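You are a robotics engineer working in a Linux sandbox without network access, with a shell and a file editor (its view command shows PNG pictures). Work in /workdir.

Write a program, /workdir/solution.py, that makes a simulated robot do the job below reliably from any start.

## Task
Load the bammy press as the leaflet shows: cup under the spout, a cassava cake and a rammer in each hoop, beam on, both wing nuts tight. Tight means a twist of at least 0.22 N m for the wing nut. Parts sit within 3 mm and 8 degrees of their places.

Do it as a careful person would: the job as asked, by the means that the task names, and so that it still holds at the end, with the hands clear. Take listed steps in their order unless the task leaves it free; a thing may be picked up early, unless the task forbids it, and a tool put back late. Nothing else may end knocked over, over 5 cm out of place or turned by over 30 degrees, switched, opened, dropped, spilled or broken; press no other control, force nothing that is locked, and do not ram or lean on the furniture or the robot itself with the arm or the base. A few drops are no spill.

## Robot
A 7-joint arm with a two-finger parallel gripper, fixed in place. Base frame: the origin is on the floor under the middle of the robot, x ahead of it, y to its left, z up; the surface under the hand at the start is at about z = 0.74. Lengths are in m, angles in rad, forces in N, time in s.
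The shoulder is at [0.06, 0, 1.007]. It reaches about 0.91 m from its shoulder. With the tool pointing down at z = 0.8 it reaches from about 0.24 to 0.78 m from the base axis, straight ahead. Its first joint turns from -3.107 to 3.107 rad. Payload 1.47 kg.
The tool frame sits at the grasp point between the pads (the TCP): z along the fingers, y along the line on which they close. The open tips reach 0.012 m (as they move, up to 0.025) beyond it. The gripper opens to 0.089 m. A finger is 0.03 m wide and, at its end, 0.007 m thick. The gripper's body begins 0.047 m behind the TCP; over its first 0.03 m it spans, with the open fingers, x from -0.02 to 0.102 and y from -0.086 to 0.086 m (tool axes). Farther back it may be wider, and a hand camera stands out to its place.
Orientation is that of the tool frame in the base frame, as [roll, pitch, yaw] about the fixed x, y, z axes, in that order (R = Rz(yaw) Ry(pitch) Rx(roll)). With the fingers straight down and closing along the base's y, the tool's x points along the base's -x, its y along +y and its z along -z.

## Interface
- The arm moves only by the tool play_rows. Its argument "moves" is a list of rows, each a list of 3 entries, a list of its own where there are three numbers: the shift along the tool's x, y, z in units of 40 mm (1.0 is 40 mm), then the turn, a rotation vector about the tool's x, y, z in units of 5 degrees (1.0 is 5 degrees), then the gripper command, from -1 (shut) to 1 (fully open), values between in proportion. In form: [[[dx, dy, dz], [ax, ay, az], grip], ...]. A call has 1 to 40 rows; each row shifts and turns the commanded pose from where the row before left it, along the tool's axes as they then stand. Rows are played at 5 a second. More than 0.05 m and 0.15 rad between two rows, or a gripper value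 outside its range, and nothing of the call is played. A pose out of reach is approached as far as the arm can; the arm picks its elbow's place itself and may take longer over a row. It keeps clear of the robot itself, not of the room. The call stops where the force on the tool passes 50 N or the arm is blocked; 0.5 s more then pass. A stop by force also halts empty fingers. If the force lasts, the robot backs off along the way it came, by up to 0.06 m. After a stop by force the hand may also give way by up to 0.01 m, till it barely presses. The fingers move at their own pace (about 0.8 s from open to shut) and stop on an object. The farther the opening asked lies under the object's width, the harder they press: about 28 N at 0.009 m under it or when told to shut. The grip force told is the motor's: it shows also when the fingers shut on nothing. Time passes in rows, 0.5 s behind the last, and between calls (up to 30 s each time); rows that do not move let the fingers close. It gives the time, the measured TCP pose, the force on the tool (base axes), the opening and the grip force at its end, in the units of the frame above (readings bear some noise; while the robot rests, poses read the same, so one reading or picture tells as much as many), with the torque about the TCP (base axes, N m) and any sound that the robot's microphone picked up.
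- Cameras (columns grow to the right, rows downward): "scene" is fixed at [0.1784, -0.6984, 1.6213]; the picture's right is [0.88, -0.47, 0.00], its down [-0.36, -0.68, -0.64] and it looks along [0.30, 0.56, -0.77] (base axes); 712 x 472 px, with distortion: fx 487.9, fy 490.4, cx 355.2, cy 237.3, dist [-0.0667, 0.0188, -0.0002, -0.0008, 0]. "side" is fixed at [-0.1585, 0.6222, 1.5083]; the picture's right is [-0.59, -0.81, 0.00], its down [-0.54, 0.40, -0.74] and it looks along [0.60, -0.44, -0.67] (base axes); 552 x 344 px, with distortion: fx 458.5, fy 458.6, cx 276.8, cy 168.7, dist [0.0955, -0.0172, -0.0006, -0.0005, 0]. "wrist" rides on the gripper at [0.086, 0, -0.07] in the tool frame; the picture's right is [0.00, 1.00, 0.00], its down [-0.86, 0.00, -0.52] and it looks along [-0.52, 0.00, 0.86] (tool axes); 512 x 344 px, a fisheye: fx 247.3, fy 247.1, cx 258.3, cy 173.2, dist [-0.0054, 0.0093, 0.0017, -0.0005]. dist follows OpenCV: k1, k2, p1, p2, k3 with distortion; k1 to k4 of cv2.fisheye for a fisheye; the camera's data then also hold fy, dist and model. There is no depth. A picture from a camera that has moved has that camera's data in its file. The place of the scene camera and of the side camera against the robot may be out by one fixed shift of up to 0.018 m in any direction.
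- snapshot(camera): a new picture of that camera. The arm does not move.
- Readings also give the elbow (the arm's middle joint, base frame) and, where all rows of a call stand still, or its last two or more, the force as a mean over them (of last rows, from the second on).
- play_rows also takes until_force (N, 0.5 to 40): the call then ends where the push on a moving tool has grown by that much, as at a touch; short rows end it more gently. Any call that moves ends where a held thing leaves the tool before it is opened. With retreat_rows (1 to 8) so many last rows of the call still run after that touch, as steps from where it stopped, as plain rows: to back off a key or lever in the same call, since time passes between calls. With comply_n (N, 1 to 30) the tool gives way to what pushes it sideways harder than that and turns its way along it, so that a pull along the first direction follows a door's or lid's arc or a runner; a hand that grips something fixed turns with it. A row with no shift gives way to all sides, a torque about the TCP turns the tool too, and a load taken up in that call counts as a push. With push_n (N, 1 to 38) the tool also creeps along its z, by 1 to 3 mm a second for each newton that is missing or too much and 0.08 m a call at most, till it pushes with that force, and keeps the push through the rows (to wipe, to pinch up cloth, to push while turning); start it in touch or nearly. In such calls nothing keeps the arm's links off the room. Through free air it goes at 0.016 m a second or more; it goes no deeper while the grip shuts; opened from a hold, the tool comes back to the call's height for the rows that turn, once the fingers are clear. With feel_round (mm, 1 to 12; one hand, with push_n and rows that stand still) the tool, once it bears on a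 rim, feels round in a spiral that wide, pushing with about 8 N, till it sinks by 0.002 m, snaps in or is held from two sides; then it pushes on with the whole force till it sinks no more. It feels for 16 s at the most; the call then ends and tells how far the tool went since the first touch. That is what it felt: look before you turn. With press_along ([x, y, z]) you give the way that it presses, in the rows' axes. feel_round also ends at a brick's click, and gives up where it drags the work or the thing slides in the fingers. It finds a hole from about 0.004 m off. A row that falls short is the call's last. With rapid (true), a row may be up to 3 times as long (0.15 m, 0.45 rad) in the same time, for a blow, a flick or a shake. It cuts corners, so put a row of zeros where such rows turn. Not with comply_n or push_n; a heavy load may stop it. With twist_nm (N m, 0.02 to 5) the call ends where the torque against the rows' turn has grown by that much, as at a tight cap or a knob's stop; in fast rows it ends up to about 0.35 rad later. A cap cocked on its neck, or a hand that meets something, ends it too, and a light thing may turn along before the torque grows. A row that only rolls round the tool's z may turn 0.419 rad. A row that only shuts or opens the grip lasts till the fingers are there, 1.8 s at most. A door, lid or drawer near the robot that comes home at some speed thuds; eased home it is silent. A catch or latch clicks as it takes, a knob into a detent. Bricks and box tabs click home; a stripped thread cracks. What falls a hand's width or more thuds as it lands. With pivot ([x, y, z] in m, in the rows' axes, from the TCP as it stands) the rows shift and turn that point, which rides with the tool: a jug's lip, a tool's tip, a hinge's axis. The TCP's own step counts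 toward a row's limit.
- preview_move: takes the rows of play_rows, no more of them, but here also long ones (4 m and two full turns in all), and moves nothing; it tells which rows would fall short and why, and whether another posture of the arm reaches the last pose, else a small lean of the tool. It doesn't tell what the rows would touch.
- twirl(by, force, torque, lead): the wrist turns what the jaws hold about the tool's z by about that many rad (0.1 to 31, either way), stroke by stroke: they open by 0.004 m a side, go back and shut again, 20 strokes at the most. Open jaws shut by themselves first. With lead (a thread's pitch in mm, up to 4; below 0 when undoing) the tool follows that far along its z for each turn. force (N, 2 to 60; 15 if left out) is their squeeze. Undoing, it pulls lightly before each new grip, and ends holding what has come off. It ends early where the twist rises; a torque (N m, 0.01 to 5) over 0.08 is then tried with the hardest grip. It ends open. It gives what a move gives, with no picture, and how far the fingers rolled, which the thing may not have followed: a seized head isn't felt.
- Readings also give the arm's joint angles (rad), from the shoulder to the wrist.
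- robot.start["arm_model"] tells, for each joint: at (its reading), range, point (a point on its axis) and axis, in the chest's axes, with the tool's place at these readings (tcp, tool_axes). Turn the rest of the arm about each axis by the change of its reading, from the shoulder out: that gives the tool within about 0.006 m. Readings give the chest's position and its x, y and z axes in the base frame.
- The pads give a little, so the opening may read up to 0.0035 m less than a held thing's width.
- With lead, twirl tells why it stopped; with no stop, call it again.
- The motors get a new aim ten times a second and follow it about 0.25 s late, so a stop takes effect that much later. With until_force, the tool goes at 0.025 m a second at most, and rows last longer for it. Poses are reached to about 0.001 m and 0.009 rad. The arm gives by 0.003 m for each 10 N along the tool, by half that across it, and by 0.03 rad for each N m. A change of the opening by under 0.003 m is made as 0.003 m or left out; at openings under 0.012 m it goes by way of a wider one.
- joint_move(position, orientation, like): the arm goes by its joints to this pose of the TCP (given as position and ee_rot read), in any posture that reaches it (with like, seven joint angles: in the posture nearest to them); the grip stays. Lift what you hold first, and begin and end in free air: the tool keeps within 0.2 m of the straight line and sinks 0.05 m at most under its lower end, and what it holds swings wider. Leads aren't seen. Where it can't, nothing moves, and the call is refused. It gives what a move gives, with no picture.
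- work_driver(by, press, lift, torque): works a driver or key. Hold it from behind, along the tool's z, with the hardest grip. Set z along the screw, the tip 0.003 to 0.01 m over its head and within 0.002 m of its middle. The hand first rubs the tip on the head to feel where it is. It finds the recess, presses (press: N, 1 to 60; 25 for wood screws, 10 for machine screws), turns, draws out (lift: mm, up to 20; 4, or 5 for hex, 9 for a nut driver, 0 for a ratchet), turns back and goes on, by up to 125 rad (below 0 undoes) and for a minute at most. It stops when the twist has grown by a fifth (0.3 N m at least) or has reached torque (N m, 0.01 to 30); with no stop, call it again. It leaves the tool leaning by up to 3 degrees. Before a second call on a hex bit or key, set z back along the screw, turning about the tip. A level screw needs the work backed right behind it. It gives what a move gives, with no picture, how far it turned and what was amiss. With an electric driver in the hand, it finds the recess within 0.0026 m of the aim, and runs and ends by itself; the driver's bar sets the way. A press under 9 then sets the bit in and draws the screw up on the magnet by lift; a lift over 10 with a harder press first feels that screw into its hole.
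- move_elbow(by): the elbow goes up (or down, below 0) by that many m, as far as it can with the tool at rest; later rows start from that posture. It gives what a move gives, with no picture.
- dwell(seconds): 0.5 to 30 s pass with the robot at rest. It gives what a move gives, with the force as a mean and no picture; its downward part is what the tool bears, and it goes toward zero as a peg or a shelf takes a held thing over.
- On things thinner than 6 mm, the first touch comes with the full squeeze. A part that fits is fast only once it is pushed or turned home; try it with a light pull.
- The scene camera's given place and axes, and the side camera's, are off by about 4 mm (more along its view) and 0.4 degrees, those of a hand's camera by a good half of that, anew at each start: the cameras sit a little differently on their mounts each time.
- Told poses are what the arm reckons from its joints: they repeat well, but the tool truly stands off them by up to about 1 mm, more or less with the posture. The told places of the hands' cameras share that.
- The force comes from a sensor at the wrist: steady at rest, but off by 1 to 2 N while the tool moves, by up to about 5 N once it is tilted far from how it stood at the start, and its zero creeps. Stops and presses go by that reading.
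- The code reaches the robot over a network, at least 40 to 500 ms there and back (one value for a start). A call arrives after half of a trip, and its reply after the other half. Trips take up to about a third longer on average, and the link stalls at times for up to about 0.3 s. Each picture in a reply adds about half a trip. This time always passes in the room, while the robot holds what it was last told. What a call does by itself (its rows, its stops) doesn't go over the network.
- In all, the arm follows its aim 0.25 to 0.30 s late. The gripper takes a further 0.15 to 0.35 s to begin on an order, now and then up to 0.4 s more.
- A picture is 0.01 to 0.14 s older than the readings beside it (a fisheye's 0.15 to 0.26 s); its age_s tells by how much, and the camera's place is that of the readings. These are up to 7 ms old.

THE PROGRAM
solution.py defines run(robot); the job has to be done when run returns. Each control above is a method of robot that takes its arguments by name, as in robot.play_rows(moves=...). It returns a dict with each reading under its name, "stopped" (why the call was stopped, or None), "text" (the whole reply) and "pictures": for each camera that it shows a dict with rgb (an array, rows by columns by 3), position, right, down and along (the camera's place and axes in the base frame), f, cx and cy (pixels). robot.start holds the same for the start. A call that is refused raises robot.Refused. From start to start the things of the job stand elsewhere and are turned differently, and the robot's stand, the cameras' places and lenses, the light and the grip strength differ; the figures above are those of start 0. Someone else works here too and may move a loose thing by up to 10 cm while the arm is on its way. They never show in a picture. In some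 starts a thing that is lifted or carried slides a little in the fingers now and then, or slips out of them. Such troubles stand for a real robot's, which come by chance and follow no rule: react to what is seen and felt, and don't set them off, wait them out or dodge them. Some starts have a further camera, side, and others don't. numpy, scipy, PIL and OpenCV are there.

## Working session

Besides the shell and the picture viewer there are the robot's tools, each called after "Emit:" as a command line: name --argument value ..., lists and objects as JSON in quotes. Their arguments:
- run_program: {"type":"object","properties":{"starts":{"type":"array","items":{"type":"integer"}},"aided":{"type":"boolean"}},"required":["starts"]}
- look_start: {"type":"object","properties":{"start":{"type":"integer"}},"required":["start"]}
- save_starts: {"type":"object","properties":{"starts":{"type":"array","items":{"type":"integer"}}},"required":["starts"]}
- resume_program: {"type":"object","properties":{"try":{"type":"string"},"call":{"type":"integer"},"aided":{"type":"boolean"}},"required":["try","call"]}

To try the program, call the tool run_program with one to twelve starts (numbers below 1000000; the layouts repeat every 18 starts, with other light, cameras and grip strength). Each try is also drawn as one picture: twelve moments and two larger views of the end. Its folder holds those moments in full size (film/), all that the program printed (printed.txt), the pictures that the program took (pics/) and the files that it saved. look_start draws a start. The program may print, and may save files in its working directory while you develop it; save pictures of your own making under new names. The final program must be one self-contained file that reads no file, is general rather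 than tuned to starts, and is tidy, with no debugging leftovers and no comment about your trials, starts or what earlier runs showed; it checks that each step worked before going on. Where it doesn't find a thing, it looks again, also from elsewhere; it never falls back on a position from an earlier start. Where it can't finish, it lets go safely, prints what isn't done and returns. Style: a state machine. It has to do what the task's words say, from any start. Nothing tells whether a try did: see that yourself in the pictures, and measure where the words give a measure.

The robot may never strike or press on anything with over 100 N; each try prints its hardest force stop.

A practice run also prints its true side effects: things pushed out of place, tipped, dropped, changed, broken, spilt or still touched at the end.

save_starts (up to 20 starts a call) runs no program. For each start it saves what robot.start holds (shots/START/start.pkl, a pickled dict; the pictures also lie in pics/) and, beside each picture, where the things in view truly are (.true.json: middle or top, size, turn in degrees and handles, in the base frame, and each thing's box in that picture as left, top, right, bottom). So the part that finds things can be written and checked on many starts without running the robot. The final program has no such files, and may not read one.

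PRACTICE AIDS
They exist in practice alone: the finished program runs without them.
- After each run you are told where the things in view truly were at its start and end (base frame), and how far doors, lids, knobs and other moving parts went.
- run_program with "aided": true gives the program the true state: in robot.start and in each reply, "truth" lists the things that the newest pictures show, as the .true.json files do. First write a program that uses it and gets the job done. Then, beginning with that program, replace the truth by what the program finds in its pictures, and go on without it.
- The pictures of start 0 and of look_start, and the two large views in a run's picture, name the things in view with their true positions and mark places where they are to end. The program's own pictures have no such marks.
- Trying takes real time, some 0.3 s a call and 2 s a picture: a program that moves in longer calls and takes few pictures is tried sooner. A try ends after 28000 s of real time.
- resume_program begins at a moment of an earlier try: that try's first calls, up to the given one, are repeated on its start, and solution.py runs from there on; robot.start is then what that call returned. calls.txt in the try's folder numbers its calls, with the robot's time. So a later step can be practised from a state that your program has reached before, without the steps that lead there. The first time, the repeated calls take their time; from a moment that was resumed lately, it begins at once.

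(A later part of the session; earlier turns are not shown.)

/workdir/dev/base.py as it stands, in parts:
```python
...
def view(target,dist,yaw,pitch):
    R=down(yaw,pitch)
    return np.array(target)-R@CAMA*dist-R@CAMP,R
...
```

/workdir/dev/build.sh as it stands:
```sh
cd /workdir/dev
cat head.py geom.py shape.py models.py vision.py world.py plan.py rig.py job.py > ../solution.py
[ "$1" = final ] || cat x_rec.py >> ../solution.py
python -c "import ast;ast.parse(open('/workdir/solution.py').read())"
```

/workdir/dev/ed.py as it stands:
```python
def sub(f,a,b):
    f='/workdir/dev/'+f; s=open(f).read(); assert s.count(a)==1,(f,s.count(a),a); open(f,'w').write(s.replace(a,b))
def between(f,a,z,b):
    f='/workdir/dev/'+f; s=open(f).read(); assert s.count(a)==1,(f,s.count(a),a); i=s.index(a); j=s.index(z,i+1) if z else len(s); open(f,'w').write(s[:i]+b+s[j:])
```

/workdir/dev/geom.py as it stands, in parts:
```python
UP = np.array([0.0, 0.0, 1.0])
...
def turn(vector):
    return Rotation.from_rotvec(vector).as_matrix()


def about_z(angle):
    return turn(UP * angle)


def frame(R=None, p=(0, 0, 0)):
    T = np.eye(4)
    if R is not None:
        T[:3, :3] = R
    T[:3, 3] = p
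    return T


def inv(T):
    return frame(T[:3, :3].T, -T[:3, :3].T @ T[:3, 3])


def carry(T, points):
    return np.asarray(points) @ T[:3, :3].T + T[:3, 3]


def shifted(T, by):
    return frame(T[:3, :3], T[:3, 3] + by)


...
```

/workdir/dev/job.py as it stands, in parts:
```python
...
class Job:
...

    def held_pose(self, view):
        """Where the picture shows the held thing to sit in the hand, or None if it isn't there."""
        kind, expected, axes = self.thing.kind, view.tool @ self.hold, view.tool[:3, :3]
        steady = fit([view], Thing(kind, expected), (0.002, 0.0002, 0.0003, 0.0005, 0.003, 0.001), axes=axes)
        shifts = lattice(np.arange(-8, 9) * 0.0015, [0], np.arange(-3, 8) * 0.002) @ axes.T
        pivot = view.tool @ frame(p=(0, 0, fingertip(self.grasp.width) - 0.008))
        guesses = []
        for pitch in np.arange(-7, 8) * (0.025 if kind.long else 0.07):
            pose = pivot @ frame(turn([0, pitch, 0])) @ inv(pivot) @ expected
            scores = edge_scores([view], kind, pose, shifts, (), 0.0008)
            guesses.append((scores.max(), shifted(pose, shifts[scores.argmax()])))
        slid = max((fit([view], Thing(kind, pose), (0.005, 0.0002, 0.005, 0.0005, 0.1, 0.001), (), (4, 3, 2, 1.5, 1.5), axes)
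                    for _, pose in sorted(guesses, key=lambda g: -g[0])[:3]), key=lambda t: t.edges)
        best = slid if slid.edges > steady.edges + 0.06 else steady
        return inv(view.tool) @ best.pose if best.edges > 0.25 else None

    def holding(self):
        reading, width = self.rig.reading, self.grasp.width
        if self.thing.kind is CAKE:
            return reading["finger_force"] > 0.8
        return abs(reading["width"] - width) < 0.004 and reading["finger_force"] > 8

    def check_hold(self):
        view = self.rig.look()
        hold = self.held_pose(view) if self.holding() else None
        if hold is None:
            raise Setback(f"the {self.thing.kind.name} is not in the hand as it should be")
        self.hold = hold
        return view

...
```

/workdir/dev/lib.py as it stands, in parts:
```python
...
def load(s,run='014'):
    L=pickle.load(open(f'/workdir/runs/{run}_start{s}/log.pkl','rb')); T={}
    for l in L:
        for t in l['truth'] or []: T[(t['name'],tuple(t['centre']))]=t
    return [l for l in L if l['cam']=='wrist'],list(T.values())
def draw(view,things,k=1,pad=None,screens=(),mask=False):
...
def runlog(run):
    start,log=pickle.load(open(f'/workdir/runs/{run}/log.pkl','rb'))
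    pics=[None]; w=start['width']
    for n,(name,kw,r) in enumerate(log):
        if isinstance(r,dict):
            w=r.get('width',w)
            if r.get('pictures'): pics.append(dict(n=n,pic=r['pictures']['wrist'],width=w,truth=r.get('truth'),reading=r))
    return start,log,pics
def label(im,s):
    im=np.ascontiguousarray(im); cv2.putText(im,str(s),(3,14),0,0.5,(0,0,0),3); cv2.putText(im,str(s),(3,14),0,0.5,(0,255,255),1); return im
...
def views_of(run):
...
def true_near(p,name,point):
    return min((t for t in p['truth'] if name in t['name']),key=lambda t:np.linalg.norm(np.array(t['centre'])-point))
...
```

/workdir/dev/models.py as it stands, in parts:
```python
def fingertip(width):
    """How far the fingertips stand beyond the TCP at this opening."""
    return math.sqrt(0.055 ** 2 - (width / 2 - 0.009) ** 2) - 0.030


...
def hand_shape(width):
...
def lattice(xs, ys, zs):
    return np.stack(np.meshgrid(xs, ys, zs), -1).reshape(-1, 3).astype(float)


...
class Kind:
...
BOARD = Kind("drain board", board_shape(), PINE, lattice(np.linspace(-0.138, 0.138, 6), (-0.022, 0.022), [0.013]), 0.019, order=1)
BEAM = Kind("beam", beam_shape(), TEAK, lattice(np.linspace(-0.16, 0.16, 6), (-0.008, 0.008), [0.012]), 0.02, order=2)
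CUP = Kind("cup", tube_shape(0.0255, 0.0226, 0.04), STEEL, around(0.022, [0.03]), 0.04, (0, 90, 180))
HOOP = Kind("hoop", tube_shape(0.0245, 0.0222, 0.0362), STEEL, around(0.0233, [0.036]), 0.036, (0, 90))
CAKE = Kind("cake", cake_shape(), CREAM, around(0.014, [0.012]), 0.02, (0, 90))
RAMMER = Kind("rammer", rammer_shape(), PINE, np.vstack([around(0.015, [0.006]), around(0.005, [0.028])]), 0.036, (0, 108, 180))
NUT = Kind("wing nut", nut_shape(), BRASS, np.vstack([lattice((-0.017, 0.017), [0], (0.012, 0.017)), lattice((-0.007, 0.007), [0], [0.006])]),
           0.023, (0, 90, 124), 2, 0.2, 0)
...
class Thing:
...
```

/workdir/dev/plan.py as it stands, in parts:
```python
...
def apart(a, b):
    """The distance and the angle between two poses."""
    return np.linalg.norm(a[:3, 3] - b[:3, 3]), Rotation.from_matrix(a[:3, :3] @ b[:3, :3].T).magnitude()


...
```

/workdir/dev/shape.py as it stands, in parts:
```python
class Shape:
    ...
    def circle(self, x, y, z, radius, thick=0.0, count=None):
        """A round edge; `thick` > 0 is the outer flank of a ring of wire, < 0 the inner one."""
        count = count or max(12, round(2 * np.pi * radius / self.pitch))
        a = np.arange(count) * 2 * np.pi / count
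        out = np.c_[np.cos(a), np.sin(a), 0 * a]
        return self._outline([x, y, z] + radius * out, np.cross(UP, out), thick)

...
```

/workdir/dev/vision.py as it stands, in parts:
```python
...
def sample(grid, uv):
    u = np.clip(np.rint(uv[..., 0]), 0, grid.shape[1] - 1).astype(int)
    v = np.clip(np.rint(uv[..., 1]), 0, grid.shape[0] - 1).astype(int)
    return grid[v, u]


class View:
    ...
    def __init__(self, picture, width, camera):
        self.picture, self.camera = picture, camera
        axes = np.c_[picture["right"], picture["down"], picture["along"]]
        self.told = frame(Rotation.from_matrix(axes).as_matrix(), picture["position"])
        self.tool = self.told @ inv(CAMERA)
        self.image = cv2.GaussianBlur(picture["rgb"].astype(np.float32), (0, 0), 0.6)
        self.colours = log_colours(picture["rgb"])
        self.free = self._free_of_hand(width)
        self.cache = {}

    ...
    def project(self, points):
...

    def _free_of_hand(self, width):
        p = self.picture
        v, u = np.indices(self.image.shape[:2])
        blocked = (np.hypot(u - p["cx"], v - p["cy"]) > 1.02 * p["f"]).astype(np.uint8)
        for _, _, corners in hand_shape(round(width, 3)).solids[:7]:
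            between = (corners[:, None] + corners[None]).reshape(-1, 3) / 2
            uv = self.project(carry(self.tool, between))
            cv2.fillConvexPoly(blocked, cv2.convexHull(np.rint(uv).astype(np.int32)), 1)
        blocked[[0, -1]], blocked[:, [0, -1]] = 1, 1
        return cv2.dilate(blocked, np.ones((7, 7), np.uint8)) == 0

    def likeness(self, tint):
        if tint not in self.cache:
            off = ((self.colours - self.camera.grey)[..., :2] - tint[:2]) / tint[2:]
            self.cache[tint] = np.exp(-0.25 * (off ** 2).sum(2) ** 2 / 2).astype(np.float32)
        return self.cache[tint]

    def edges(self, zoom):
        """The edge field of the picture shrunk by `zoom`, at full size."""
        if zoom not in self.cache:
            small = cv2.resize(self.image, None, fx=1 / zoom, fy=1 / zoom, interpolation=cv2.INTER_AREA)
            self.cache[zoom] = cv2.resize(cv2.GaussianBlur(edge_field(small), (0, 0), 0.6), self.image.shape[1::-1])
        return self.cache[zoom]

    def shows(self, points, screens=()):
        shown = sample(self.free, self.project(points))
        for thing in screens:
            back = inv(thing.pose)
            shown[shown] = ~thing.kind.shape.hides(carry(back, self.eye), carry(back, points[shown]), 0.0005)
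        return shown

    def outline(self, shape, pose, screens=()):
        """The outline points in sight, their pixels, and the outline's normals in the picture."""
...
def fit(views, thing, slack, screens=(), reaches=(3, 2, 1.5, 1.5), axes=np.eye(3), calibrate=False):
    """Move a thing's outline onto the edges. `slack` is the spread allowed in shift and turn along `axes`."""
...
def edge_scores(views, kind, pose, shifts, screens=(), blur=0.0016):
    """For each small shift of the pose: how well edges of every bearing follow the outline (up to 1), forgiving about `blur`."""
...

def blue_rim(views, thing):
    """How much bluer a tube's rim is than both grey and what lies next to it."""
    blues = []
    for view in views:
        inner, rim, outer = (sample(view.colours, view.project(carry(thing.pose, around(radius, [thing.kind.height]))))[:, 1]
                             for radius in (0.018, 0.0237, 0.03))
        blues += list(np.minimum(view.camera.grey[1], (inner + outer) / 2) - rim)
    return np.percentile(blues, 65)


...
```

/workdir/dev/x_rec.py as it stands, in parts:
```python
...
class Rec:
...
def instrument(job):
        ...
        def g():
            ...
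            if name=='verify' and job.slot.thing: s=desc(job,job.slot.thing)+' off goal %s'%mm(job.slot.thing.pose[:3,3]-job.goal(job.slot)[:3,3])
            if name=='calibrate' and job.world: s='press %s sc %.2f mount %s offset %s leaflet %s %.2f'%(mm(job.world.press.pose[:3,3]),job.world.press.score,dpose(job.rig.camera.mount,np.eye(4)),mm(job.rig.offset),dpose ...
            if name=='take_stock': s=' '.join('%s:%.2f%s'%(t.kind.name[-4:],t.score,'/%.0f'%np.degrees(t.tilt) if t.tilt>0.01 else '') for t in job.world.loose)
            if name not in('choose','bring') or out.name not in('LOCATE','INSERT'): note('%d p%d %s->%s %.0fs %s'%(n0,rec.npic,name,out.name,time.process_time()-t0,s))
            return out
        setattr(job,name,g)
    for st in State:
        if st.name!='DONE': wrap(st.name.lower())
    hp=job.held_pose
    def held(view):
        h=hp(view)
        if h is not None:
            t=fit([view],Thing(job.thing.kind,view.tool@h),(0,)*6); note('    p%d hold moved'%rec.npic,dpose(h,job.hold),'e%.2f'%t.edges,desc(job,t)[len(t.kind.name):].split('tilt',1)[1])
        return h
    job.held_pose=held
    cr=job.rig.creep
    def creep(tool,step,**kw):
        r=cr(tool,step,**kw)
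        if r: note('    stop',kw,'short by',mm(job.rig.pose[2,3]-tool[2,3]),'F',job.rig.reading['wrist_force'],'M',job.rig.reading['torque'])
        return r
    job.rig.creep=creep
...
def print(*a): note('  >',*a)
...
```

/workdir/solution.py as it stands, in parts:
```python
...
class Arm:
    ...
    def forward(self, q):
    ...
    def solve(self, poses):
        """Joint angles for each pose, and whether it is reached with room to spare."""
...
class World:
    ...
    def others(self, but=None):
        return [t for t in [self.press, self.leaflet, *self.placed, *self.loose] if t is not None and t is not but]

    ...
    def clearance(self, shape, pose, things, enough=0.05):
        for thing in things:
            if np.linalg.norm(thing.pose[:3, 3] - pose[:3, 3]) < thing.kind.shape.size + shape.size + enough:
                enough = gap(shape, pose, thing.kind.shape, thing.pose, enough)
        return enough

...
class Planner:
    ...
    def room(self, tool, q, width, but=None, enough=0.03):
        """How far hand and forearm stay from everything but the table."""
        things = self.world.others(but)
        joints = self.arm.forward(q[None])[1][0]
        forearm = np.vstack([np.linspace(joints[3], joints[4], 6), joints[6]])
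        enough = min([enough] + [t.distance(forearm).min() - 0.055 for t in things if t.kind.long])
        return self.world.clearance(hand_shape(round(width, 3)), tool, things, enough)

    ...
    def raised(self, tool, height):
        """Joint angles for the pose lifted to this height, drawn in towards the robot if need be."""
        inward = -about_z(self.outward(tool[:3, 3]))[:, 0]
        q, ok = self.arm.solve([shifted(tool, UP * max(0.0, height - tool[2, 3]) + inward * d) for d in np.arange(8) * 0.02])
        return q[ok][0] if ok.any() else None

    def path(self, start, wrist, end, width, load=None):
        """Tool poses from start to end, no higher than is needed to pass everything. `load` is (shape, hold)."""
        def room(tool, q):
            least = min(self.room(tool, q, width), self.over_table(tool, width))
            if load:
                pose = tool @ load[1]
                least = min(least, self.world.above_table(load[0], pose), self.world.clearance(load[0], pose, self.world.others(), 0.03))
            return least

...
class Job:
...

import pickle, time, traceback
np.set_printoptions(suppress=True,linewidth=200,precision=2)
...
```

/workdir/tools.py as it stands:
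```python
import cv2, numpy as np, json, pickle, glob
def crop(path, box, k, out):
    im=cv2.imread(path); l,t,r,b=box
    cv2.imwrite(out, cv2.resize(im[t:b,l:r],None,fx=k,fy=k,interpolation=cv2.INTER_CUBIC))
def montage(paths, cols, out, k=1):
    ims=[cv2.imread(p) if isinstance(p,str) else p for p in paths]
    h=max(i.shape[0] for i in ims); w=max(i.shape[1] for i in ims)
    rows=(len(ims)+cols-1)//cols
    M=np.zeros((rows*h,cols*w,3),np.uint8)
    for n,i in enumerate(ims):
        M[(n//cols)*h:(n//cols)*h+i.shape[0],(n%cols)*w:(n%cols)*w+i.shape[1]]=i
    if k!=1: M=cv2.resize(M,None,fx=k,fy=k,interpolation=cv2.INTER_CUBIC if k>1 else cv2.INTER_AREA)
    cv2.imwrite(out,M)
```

View /workdir/v/a.png

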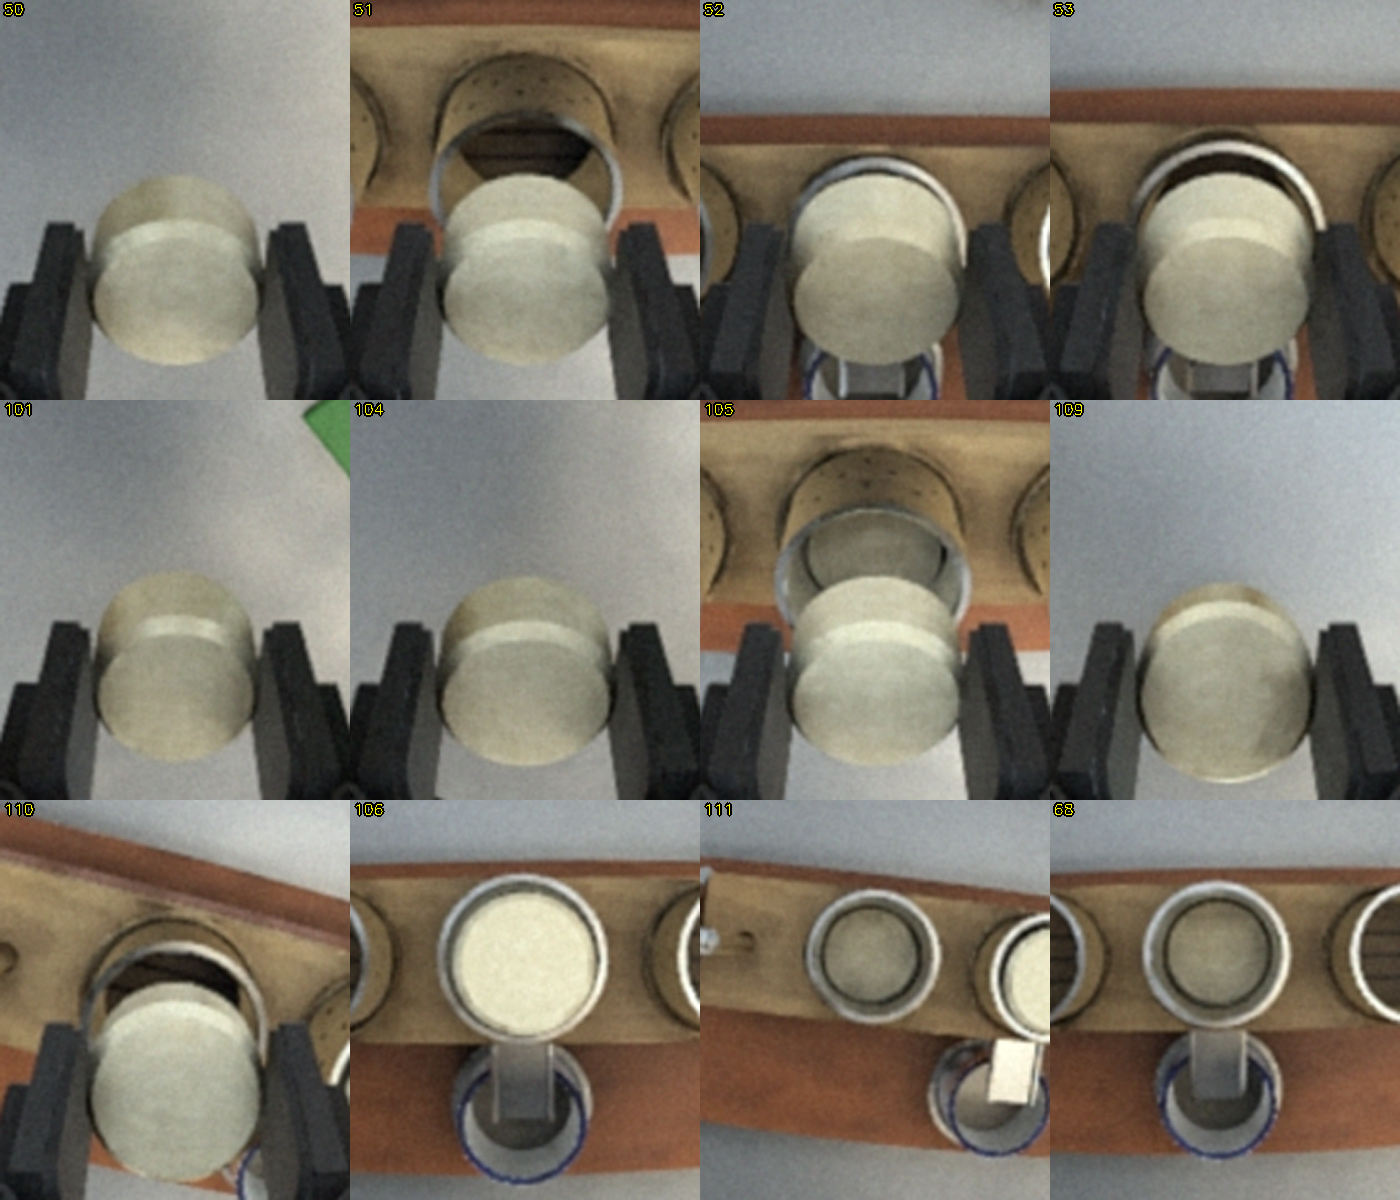

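```bash
cd /workdir/dev; cat > x_t.py <<'E'
from lib import *
ims=[]
V,pics,W,log=views_of('016_start2'); off=np.array([0.0006,0.0006,-0.0005])
for i,k,nm in ((50,CAKE,'cake'),(51,CAKE,'cake'),(101,CAKE,'cake'),(109,CAKE,'cake'),(41,HOOP,'hoop'),(26,CUP,'cup')):
    v=V(i); t=true_near(pics[i],nm,v.tool[:3,3]); th=Thing(k,frame(p=np.array(t['centre'])+off-UP*k.height/2))
    H=Thing(Kind('h',hand_shape(round(pics[i]['width'],3)),0,0,0),v.tool); m=v.free.copy(); v.free[3:-3,3:-3]=True
    f=fit([v],th,(0.002,0.002,0.0003,0,0,0),[H]); print(i,(f.middle-th.middle)*1000,f.edges); v.free=m
    im=draw(v,[],4,mask=True); v.free=np.ones_like(m)
    for u in v.outline(k.shape,f.pose,[H])[1]: cv2.circle(im,tuple(np.round((u+0.5)*4-0.5).astype(int).tolist()),2,(0,255,0),-1)
    for u in v.outline(H.kind.shape,H.pose,[f])[1]: cv2.circle(im,tuple(np.round((u+0.5)*4-0.5).astype(int).tolist()),2,(0,0,255),-1)
    ims.append(label(im[130*4:260*4,190*4:326*4],i))
montage(ims,3,'/workdir/v/a.png',0.9)
E
python x_t.py
```

```text
50 [0. 0. 0.] 0.0
51 [0. 0. 0.] 0.0
101 [0. 0. 0.] 0.0
109 [0. 0. 0.] 0.0
41 [0. 0. 0.] 0.0
26 [0. 0. 0.] 0.0
```

View /workdir/v/a.png

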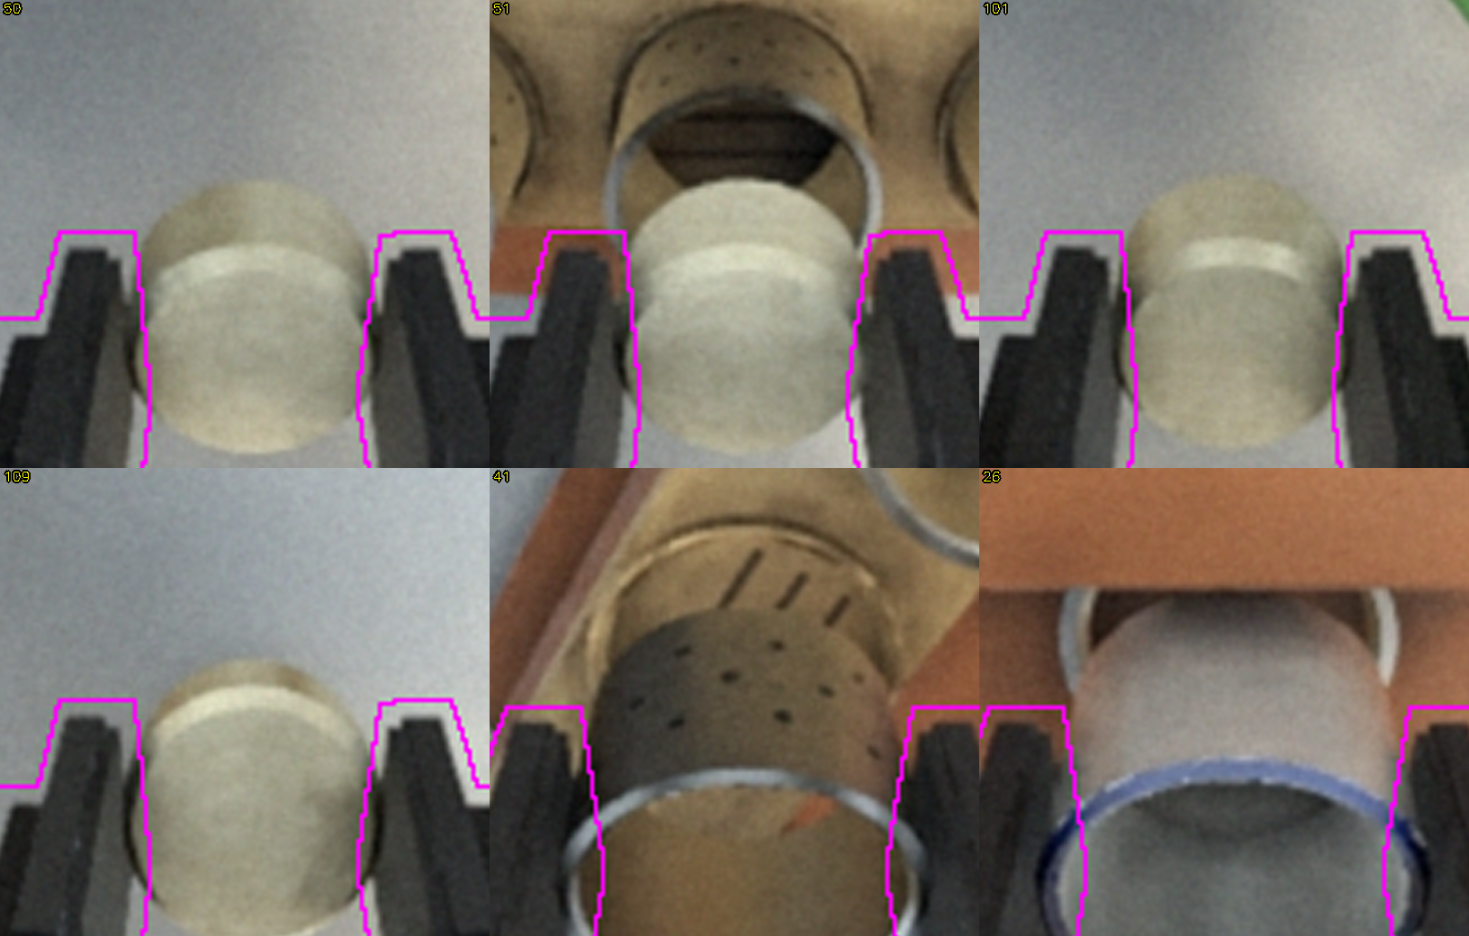

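```bash
cd /workdir/dev; python - <<'E'
from ed import *
between('vision.py','    def _free_of_hand','    def likeness','''    def _free_of(self, solids):
        p = self.picture
        v, u = np.indices(self.image.shape[:2])
        blocked = (np.hypot(u - p["cx"], v - p["cy"]) > 1.02 * p["f"]).astype(np.uint8)
        for _, _, corners in solids:
            between = (corners[:, None] + corners[None]).reshape(-1, 3) / 2
            uv = self.project(carry(self.tool, between))
            cv2.fillConvexPoly(blocked, cv2.convexHull(np.rint(uv).astype(np.int32)), 1)
        blocked[[0, -1]], blocked[:, [0, -1]] = 1, 1
        return cv2.dilate(blocked, np.ones((7, 7), np.uint8)) == 0

''')
sub('vision.py','''        self.free = self._free_of_hand(width)
''','''        solids = hand_shape(round(width, 3)).solids
        self.width, self.free, self.free_of_palm = width, self._free_of(solids[:7]), self._free_of(solids[6:7])
''')
sub('vision.py','''        shown = sample(self.free, self.project(points))
''','''        uv = self.project(points)
        between_fingers = np.abs((points - self.tool[:3, 3]) @ self.tool[:3, 1]) < self.width / 2 + 0.001
        shown = sample(self.free, uv) | between_fingers & sample(self.free_of_palm, uv)
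''')
between('job.py','    def held_pose','    def holding','')
sub('job.py','hold = self.held_pose(view) if','hold = held_pose(view, self.thing.kind, self.hold) if')
sub('vision.py','def blue_rim(','''def held_pose(view, kind, hold):
    """Where the picture shows a thing to sit in the hand, given where it sat; None if it isn't there."""
    expected, axes = view.tool @ hold, view.tool[:3, :3]
    pivot = view.tool @ frame(p=(0, 0, fingertip(view.width) - 0.008))
    shifts = lattice(np.arange(-8, 9) * 0.001, [0], np.arange(-4, 13) * 0.001) @ axes.T
    pitches = np.arange(-6, 7) * (0.02 if kind.long else 0.06) if kind.order else np.zeros(1)
    doubt = 6 * np.linalg.norm(shifts * [2, 2, 1], axis=1)
    guesses = []
    for pitch in pitches:
        pose = pivot @ frame(turn([0, pitch, 0])) @ inv(pivot) @ expected
        merit = edge_scores([view], kind, pose, shifts, (), 0.0006) - doubt - 0.4 * abs(pitch)
        guesses.append((merit.max(), shifted(pose, shifts[merit.argmax()]), pitch))
    merit, pose, pitch = max(guesses, key=lambda g: g[0])
    slack = (0.001, 0.0002, 0.0005, 0.0005, 0.03 if pitch else 0.003, 0.001)
    return inv(view.tool) @ fit([view], Thing(kind, pose), slack, (), (2, 1.5, 1.5), axes).pose if merit > 0.2 else None


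def blue_rim(''')
sub('x_rec.py','''    hp=job.held_pose
    def held(view):
        h=hp(view)''','''    hp=globals()['held_pose']
    def held(view,kind,hold):
        h=hp(view,kind,hold)''')
sub('x_rec.py','job.held_pose=held',"globals()['held_pose']=held")
E
cat > x_held.py <<'E'
from lib import *
K={'enamel drip cup':CUP,'drain board':BOARD,'press beam':BEAM,'steel hoop':HOOP,'cassava cake':CAKE,'wooden rammer':RAMMER,'wing nut':NUT}
for run in sys.argv[1:]:
    V,pics,W,log=views_of(run); biases=[]
    for i in range(19,len(pics)):
        r=log[pics[i]['n']-1][2]
        if r['finger_force']<0.8: continue
        v=V(i); t=min((t for t in pics[i]['truth'] if t['name'] in K),key=lambda t:np.linalg.norm(np.array(t['centre'])-v.tool[:3,3])); k=K[t['name']]
        if t['tilt']>1 or np.linalg.norm(np.array(t['centre'])-v.tool[:3,3])>0.09: continue
        R=about_z(np.radians(t['yaw'])); c=np.array(t['centre'])+(v.tool[:3,3]-r['position'])+(R[:,1]*0.0145 if k is BOARD else 0)
        ref=fit([v],Thing(k,frame(R,c-UP*k.height/2)),(0.002,0.002,0.0001,0,0,0.01*(k.order>0))); o=''
        for d in ((0,0,0),(0,0,.002),(0,0,.005),(0,0,.009),(.002,0,0),(-.004,0,0)):
            h=held_pose(v,k,inv(v.tool)@shifted(ref.pose,UP*d[2]+v.tool[:3,0]*d[0]))
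            if h is None: o+='   None        '; continue
            e=(h-inv(v.tool)@ref.pose)[:3,3]*1000; o+=' |%5.1f%5.1f%4.0f'%(e[0],e[2],np.degrees(apart(v.tool@h,ref.pose)[1]))
        print(i,k.name[-4:],'%.2f'%ref.edges,o)
E
python x_held.py 015_start0 016_start2
```

```text
26 cup 0.47  | -0.1  0.2   0 |  0.0 -1.0   0 |  0.3 -1.4   0 |  0.2 -1.2   0 |  0.1 -1.1   0 | -0.1  0.2   0
32 cup 0.69  | -0.1  0.1   0 | -0.1  0.1   0 | -0.1  0.1   0 | -0.1  0.1   0 |  0.1 -0.2   0 | -0.1  0.1   0
38 cup 0.54  | -0.0  0.0   0 | -0.0  0.0   0 | -0.1  0.1   0 | -0.1  0.1   0 | -0.0  0.0   0 | -0.4  0.6   0
39 cup 0.53  | -0.2  0.2   0 | -0.2  0.2   0 | -0.3  0.3   0 |  0.1 -0.2   0 | -0.2  0.2   0 | -0.2  0.2   0
43 oard 0.69  | -0.1  0.2   0 | -0.1  0.2   0 | -0.1  0.3   0 | -0.1  0.2   0 | -0.1  0.2   0 | -0.1  0.3   0
53 hoop 0.67  | -0.2  0.2   0 | -0.5  0.6   0 | -0.2  0.3   0 | -0.5  0.6   0 | -0.2  0.2   0 | -0.2  0.2   0
55 hoop 0.60  | -0.8  1.1   0 | -0.9  1.1   0 | -0.9  1.1   0 | -1.6  2.0   0 | -0.8  1.1   0 | -2.9  3.5   0
118 hoop 0.60  | -0.4  2.1   0 | -0.4  2.1   0 | -0.4  2.1   0 | -0.4  2.1   0 | -0.4  2.1   0 | -0.4  2.1   0
122 hoop 0.74  | -0.4  0.3   0 | -0.4  0.3   0 | -0.8  0.8   0 | -0.5  0.4   0 | -0.4  0.3   0 | -0.8  0.8   0
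123 hoop 0.54  | -2.3  3.1   0 | -2.4  3.2   0 | -1.6  2.4   0 | -2.6  3.3   0 | -0.4  0.5   0 | -3.3  3.9   0
127 hoop 0.60  | -1.8  2.9   0 | -1.8  2.9   0 | -1.8  2.9   0 | -1.8  2.9   0 | -1.8  2.9   0 | -2.9  3.7   0
128 hoop 0.63  | -1.9  3.1   0 | -1.8  3.1   0 | -1.9  3.1   0 | -1.9  3.1   0 | -1.9  3.1   0 | -2.7  3.8   0
131 hoop 0.61  | -2.6  3.6   0 | -2.6  3.6   0 | -2.6  3.6   0 | -2.1  3.2   0 | -2.6  3.6   0 | -2.6  3.6   0
132 hoop 0.58  | -1.7  3.1   0 | -1.8  3.1   0 | -1.7  3.1   0 | -1.7  3.1   0 | -1.7  3.1   0 | -2.8  4.0   0
133 hoop 0.50  | -1.2  2.0   0 | -1.2  2.0   0 | -1.2  2.1   0 | -2.2  3.2   0 | -1.2  2.0   0 | -2.9  3.9   0
136 hoop 0.60  | -2.6  3.6   0 | -2.5  3.6   0 | -2.4  3.6   0 | -1.7  2.8   0 | -2.6  3.6   0 | -2.6  3.6   0
137 hoop 0.58  | -1.6  2.9   0 | -1.6  2.9   0 | -1.6  3.0   0 | -1.6  2.9   0 | -1.6  2.9   0 | -1.6  2.9   0
141 cake 0.34  | -0.7  1.0   0 | -1.4  2.0   0 | -0.0  0.0   0 | -0.0  0.0   0 | -0.7  1.0   0 | -1.4  2.0   0
25 cup 0.64  | -0.2  0.2   0 | -0.2  0.2   0 | -0.2  0.2   0 | -0.2  0.2   0 | -0.2  0.2   0 | -0.2  0.2   0
26 cup 0.65  |  0.2 -0.2   0 |  0.5 -0.5   0 |  0.5 -0.5   0 |  0.5 -0.5   0 |  0.5 -0.5   0 |  0.2 -0.2   0
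30 oard 0.76  |  0.1 -0.3   0 |  0.1 -0.3   0 |  0.1 -0.3   0 |  0.1 -0.3   0 |  0.1 -0.3   0 |  0.1 -0.3   0
31 oard 0.77  |  0.1 -0.4   0 |  0.2 -0.5   0 |  0.2 -0.5   0 |  0.1 -0.4   0 |  0.2 -0.5   0 |  0.2 -0.5   0
35 hoop 0.71  | -0.0 -0.0   0 | -0.0 -0.0   0 | -1.7  3.0   0 | -1.7  2.9   0 | -0.0 -0.0   0 | -2.5  3.6   0
36 hoop 0.53  | -0.0  0.0   0 | -2.9  3.8   0 | -2.9  3.8   0 | -2.1  3.2   0 | -2.9  3.8   0 | -2.9  3.8   0
40 hoop 0.69  | -1.9  3.0   0 | -1.9  3.0   0 | -1.9  3.0   0 | -1.9  3.0   0 | -1.9  3.0   0 | -1.9  3.0   0
41 hoop 0.56  | -0.5  0.5   0 | -0.5  0.5   0 | -1.9  3.2   0 | -1.9  3.1   0 | -0.9  0.9   0 | -2.9  3.9   0
45 hoop 0.65  | -1.8  3.0   0 | -1.8  3.0   0 | -1.8  3.0   0 | -1.8  3.0   0 | -1.8  3.0   0 | -1.8  3.0   0
46 hoop 0.61  | -1.3  2.4   0 | -2.7  3.7   0 | -2.7  3.7   0 | -1.3  2.4   0 | -2.7  3.7   0 | -1.9  3.0   0
50 cake 0.26  | -0.0 -0.1   0 |  0.5 -0.9   0 |  1.4 -1.8   0 |  0.8 -1.1   0 |  1.6 -1.9   0 |  0.6 -0.9   0
51 cake 0.23  | -0.7  1.1   0 | -0.7  1.1   0 |  0.8 -1.0   0 |  0.8 -1.0   0 |  0.8 -1.0   0 | -4.6  6.1   0
101 cake 0.19    None           None           None           None           None           None        
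104 cake 0.38  | -0.8  1.0   0 | -0.8  1.0   0 | -0.8  1.0   0 | -0.8  1.0   0 | -0.8  1.0   0 | -0.8  1.0   0
105 cake 0.31  | -0.0 -0.0   0 |  0.0 -0.0   0 |  0.0 -0.0   0 |  0.0 -0.0   0 | -0.0 -0.0   0 | -0.0 -0.0   0
109 cake 0.36  |  0.6 -0.8   0 |  0.5 -0.7   0 |  0.4 -0.6   0 |  0.2 -0.3   0 |  0.6 -0.8   0 | -0.1  0.1   0
110 cake 0.34  | -1.4  1.7   0 | -1.5  1.9   0 | -1.6  2.2   0 | -2.4  3.5   0 | -2.1  2.9   0 | -2.1  2.9   0
```

```bash
cd /workdir/dev; cat > x_t.py <<'E'
from lib import *
ims=[]
V,pics,W,log=views_of('016_start2'); off=np.array([0.0006,0.0006,-0.0005])
for i,k,nm in ((40,HOOP,'hoop'),(41,HOOP,'hoop'),(101,CAKE,'cake')):
    v=V(i); t=true_near(pics[i],nm,v.tool[:3,3]); th=Thing(k,frame(p=np.array(t['centre'])+off-UP*k.height/2))
    f=fit([v],th,(0.002,0.002,0.0001,0,0,0)); h=held_pose(v,k,inv(v.tool)@f.pose); g=Thing(k,v.tool@h) if h is not None else f
    for x in (f,g):
        im=draw(v,[],5); P,uv,n=v.outline(k.shape,x.pose); wanted = np.c_[n[:, 0] ** 2 - n[:, 1] ** 2, 2 * n[:, 0] * n[:, 1]]; s=(sample(v.edges(1.5),uv)*wanted).sum(1)
        for u,a in zip(uv,s): cv2.circle(im,tuple(np.round((u+0.5)*5-0.5).astype(int).tolist()),2,(0,255,0) if a>0.4 else (0,0,255),-1)
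        ims.append(label(im[150*5:275*5,198*5:318*5],'%d %.2f'%(i,s.mean())))
montage([ims[j] for j in (0,2,4,1,3,5)],3,'/workdir/v/a.png',0.8)
E
python x_t.py
```

```text
(no output)
```

View /workdir/v/a.png

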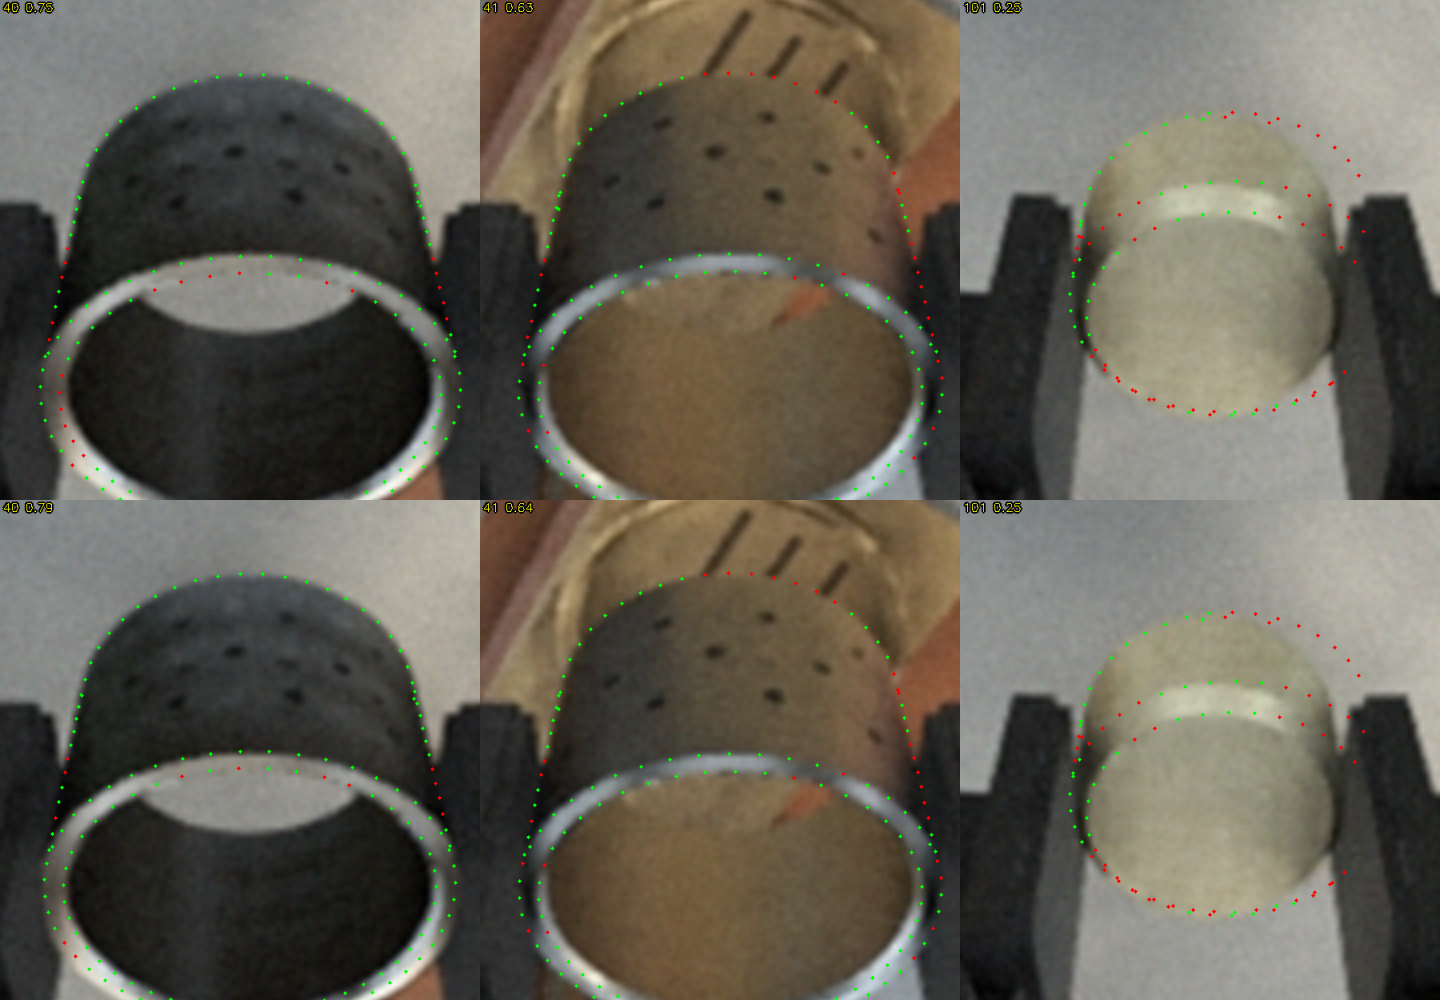

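```bash
cd /workdir/dev; cat > x_slide.py <<'E'
from lib import *
K=('enamel drip cup','drain board','press beam','steel hoop','cassava cake','wooden rammer','wing nut')
for run in sys.argv[1:]:
    start,log,pics=runlog(run); prev=None; n=0
    for i,(name,kw,r) in enumerate(log):
        if not isinstance(r,dict) or 'finger_force' not in r or name=='snapshot': continue
        if r.get('heard'): print(run,i,'heard',r['heard'],(r['stopped'] or '')[:50],'z %.3f'%r['position'][2],prev and prev[0])
        if r['finger_force']<0.8 or r['width']<0.002 or not r.get('truth'): prev=None; continue
        T=frame(Rotation.from_euler('xyz',r['ee_rot']).as_matrix(),r['position'])
        t=min((t for t in r['truth'] if t['name'] in K),key=lambda t:np.linalg.norm(np.array(t['centre'])-T[:3,3])); c=carry(inv(T),t['centre'])*1000
        if prev is None: n+=1
        elif np.abs(c-prev[1]).max()>1.6 and not (r['stopped'] and 'asked' in r['stopped']): print(run,i,name,t['name'],(c-prev[1]).round(1),'tilt',prev[2],'->',t['tilt'],'up in tool',T[2,:3].round(2))
        prev=(t['name'],c,t['tilt'])
    print(run,'holds',n)
E
python x_slide.py 015_start0 016_start1 016_start2
python - <<'E'
from lib import *
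start,log,pics=runlog('016_start2')
for i in (426,427,428): print(log[i][0],len(log[i][1].get('moves',[])),{k:v for k,v in log[i][2].items() if k not in('truth','pictures','chest axes','chest position')})
E
```

```text
015_start0 83 heard thud stopped in row 20: the held thing left the tool; t z 0.976 enamel drip cup
015_start0 83 play_rows enamel drip cup [-39.9 -10.2 279.1] tilt 0 -> 1 up in tool [ 0.24 -0.66 -0.71]
015_start0 110 heard thud stopped in row 7: the held thing left the tool; th z 0.900 enamel drip cup
015_start0 110 play_rows enamel drip cup [  7.2  -7.4 119.9] tilt 0 -> 2 up in tool [ 0.01 -0.01 -1.  ]
015_start0 475 play_rows steel hoop [ 0.2 -0.4  5.4] tilt 0 -> 0 up in tool [ 0.  0. -1.]
015_start0 holds 12
016_start1 holds 3
016_start2 holds 10
snapshot 0 {'stopped': None, 'taken': ''}
play_rows 1 {'stopped': None, 'clock': 887.1, 'position': [0.384, 0.4068, 0.9685], 'ee_rot': [3.142, -0.537, 0.899], 'wrist_force': [0.7, 0.8, 0.5], 'mean force': [0.67, 0.82, 0.45], 'torque': [-0.13, 0.11, 0.02], 'width': 0.0887, 'finger_force': 0.0, 'joint angles': [1.134, -0.122, -0.239, 2.393, -0.077, 0.332, 0.056], 'elbow': [0.077, 0.008, 1.3039], "joints allow a turn about the tool's z of": [3.142, -3.84]}
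play_rows 35 {'stopped': None, 'clock': 895.0, 'position': [-0.0381, -0.5141, 1.0357], 'ee_rot': [-3.136, -0.541, -1.754], 'wrist_force': [0.4, 0.0, 0.0], 'torque': [0.02, 0.04, 0.0], 'width': 0.0887, 'finger_force': 0.1, 'joint angles': [-0.552, -0.468, -1.1, 2.227, -0.716, 0.677, 0.497], 'elbow': [-0.0589, 0.0181, 1.279], "joints allow a turn about the tool's z of": [2.967, -3.84]}
```

```bash
cd /workdir/dev; cat >> lib.py <<'E'
class Stop(BaseException): pass
class Replay:
    class Refused(Exception): pass
    def __init__(s,start,log,upto): s.start,s.log,s.i,s.upto=start,log,0,upto
    def __getattr__(s,name):
        def call(**kw):
            if s.i>=s.upto: raise Stop()
            n,k,r=s.log[s.i]; s.i+=1; assert n==name,(s.i-1,n,name)
            if isinstance(r,str): raise s.Refused(r)
            return r
        return call
def replay(run,upto):
    """State of the run's own program just before call `upto`, moved into the current classes."""
    import types,io,contextlib
    cache=f'/workdir/runs/{run}/state{upto}.pkl'
    start,log,pics=runlog(run)
    if not os.path.exists(cache):
        src=open(f'/workdir/runs/{run}/solution.py').read().split('import pickle, time')[0]
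        m=types.ModuleType('old'); sys.modules['old']=m; exec(src,m.__dict__)
        job=m.Job(Replay(start,log,upto))
        try:
            with contextlib.redirect_stdout(io.StringIO()): job.run()
        except Stop: pass
        job.robot=job.rig.robot=None
        for v in job.views+job.sights: v.cache={}
        class P(pickle.Pickler):
            def persistent_id(s,o): return o.name if isinstance(o,m.Kind) else None
        P(open(cache,'wb')).dump(job)
    class U(pickle.Unpickler):
        def find_class(s,mod,name): return globals()[name] if mod=='old' else super().find_class(mod,name)
        def persistent_load(s,name): return next(k for k in globals().values() if isinstance(k,Kind) and k.name==name)
    return U(open(cache,'rb')).load(),log,pics
E
cat > x_t.py <<'E'
from lib import *
job,log,pics=replay('016_start1',88); P=job.planner; rig=job.rig
print(job.world.press.pose, job.target, rig.aim)
end=shifted(job.target@inv(job.hold),UP*(job.slot.entry+0.02)); print(end); load=(job.thing.kind.shape,job.hold)
(first,last),ok=P.arm.solve([rig.aim,end]); print(first,last,ok)
for h in (0.16,0.26,0.38): print(P.raised(rig.aim,.74+h),P.raised(end,.74+h))
qs=np.linspace(P.raised(end,1.0),last,12)
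for T,q in zip(P.arm.forward(qs)[0],qs): print(T[:3,3],'%.4f %.4f'%(P.room(T,q,0.0508),job.world.clearance(load[0],T@load[1],job.world.others())))
E
python x_t.py
```

```text
[[-0.0013  1.      0.      0.4956]
 [-1.     -0.0013  0.      0.0481]
 [ 0.     -0.      1.      0.7388]
 [ 0.      0.      0.      1.    ]] [[ 0.2601 -0.9656  0.      0.4316]
 [ 0.9656  0.2601  0.      0.0482]
 [-0.      0.      1.      0.7508]
 [ 0.      0.      0.      1.    ]] [[ 0.2204 -0.9746 -0.0386  0.4932]
 [-0.9599 -0.2238  0.1688 -0.1701]
 [-0.1732 -0.0001 -0.9849  0.824 ]
 [ 0.      0.      0.      1.    ]]
[[ 0.9848 -0.0027 -0.1735  0.4339]
 [-0.0026 -1.      0.0009  0.0482]
 [-0.1735 -0.0004 -0.9848  0.8181]
 [ 0.      0.      0.      1.    ]]
[-0.4276  0.2641  0.      2.1342  0.183   0.8579  0.7898] [0.1178 0.0683 0.     2.4071 0.0287 0.8393 0.0995] [ True  True]
[-0.434   0.1395  0.      2.0572  0.1579  1.0575  0.8257] [ 0.1163 -0.0892  0.      2.3154  0.0238  1.0886  0.1062]
[-0.4408  0.0507  0.      1.872   0.1408  1.3294  0.8631] [ 0.115  -0.1869  0.      2.1186  0.0212  1.383   0.112 ]
[-0.4481  0.0687  0.      1.5078  0.1366  1.6733  0.9036] [ 0.1137 -0.1734  0.      1.7616  0.0209  1.7265  0.1179]
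[0.4339 0.0482 1.    ] 0.0300 0.0500
[0.438  0.0488 0.9829] 0.0300 0.0500
[0.4412 0.0493 0.9657] 0.0300 0.0500
[0.4436 0.0496 0.9486] 0.0300 0.0500
[0.4451 0.0498 0.9316] 0.0300 0.0500
[0.4459 0.05   0.9147] 0.0300 0.0500
[0.4458 0.05   0.898 ] 0.0300 0.0391
[0.445  0.0498 0.8815] 0.0300 0.0226
[0.4433 0.0496 0.8652] 0.0300 0.0063
[0.4409 0.0493 0.8492] 0.0256 0.0019
[0.4378 0.0488 0.8335] 0.0173 0.0051
[0.4339 0.0482 0.8181] 0.0180 0.0051
```

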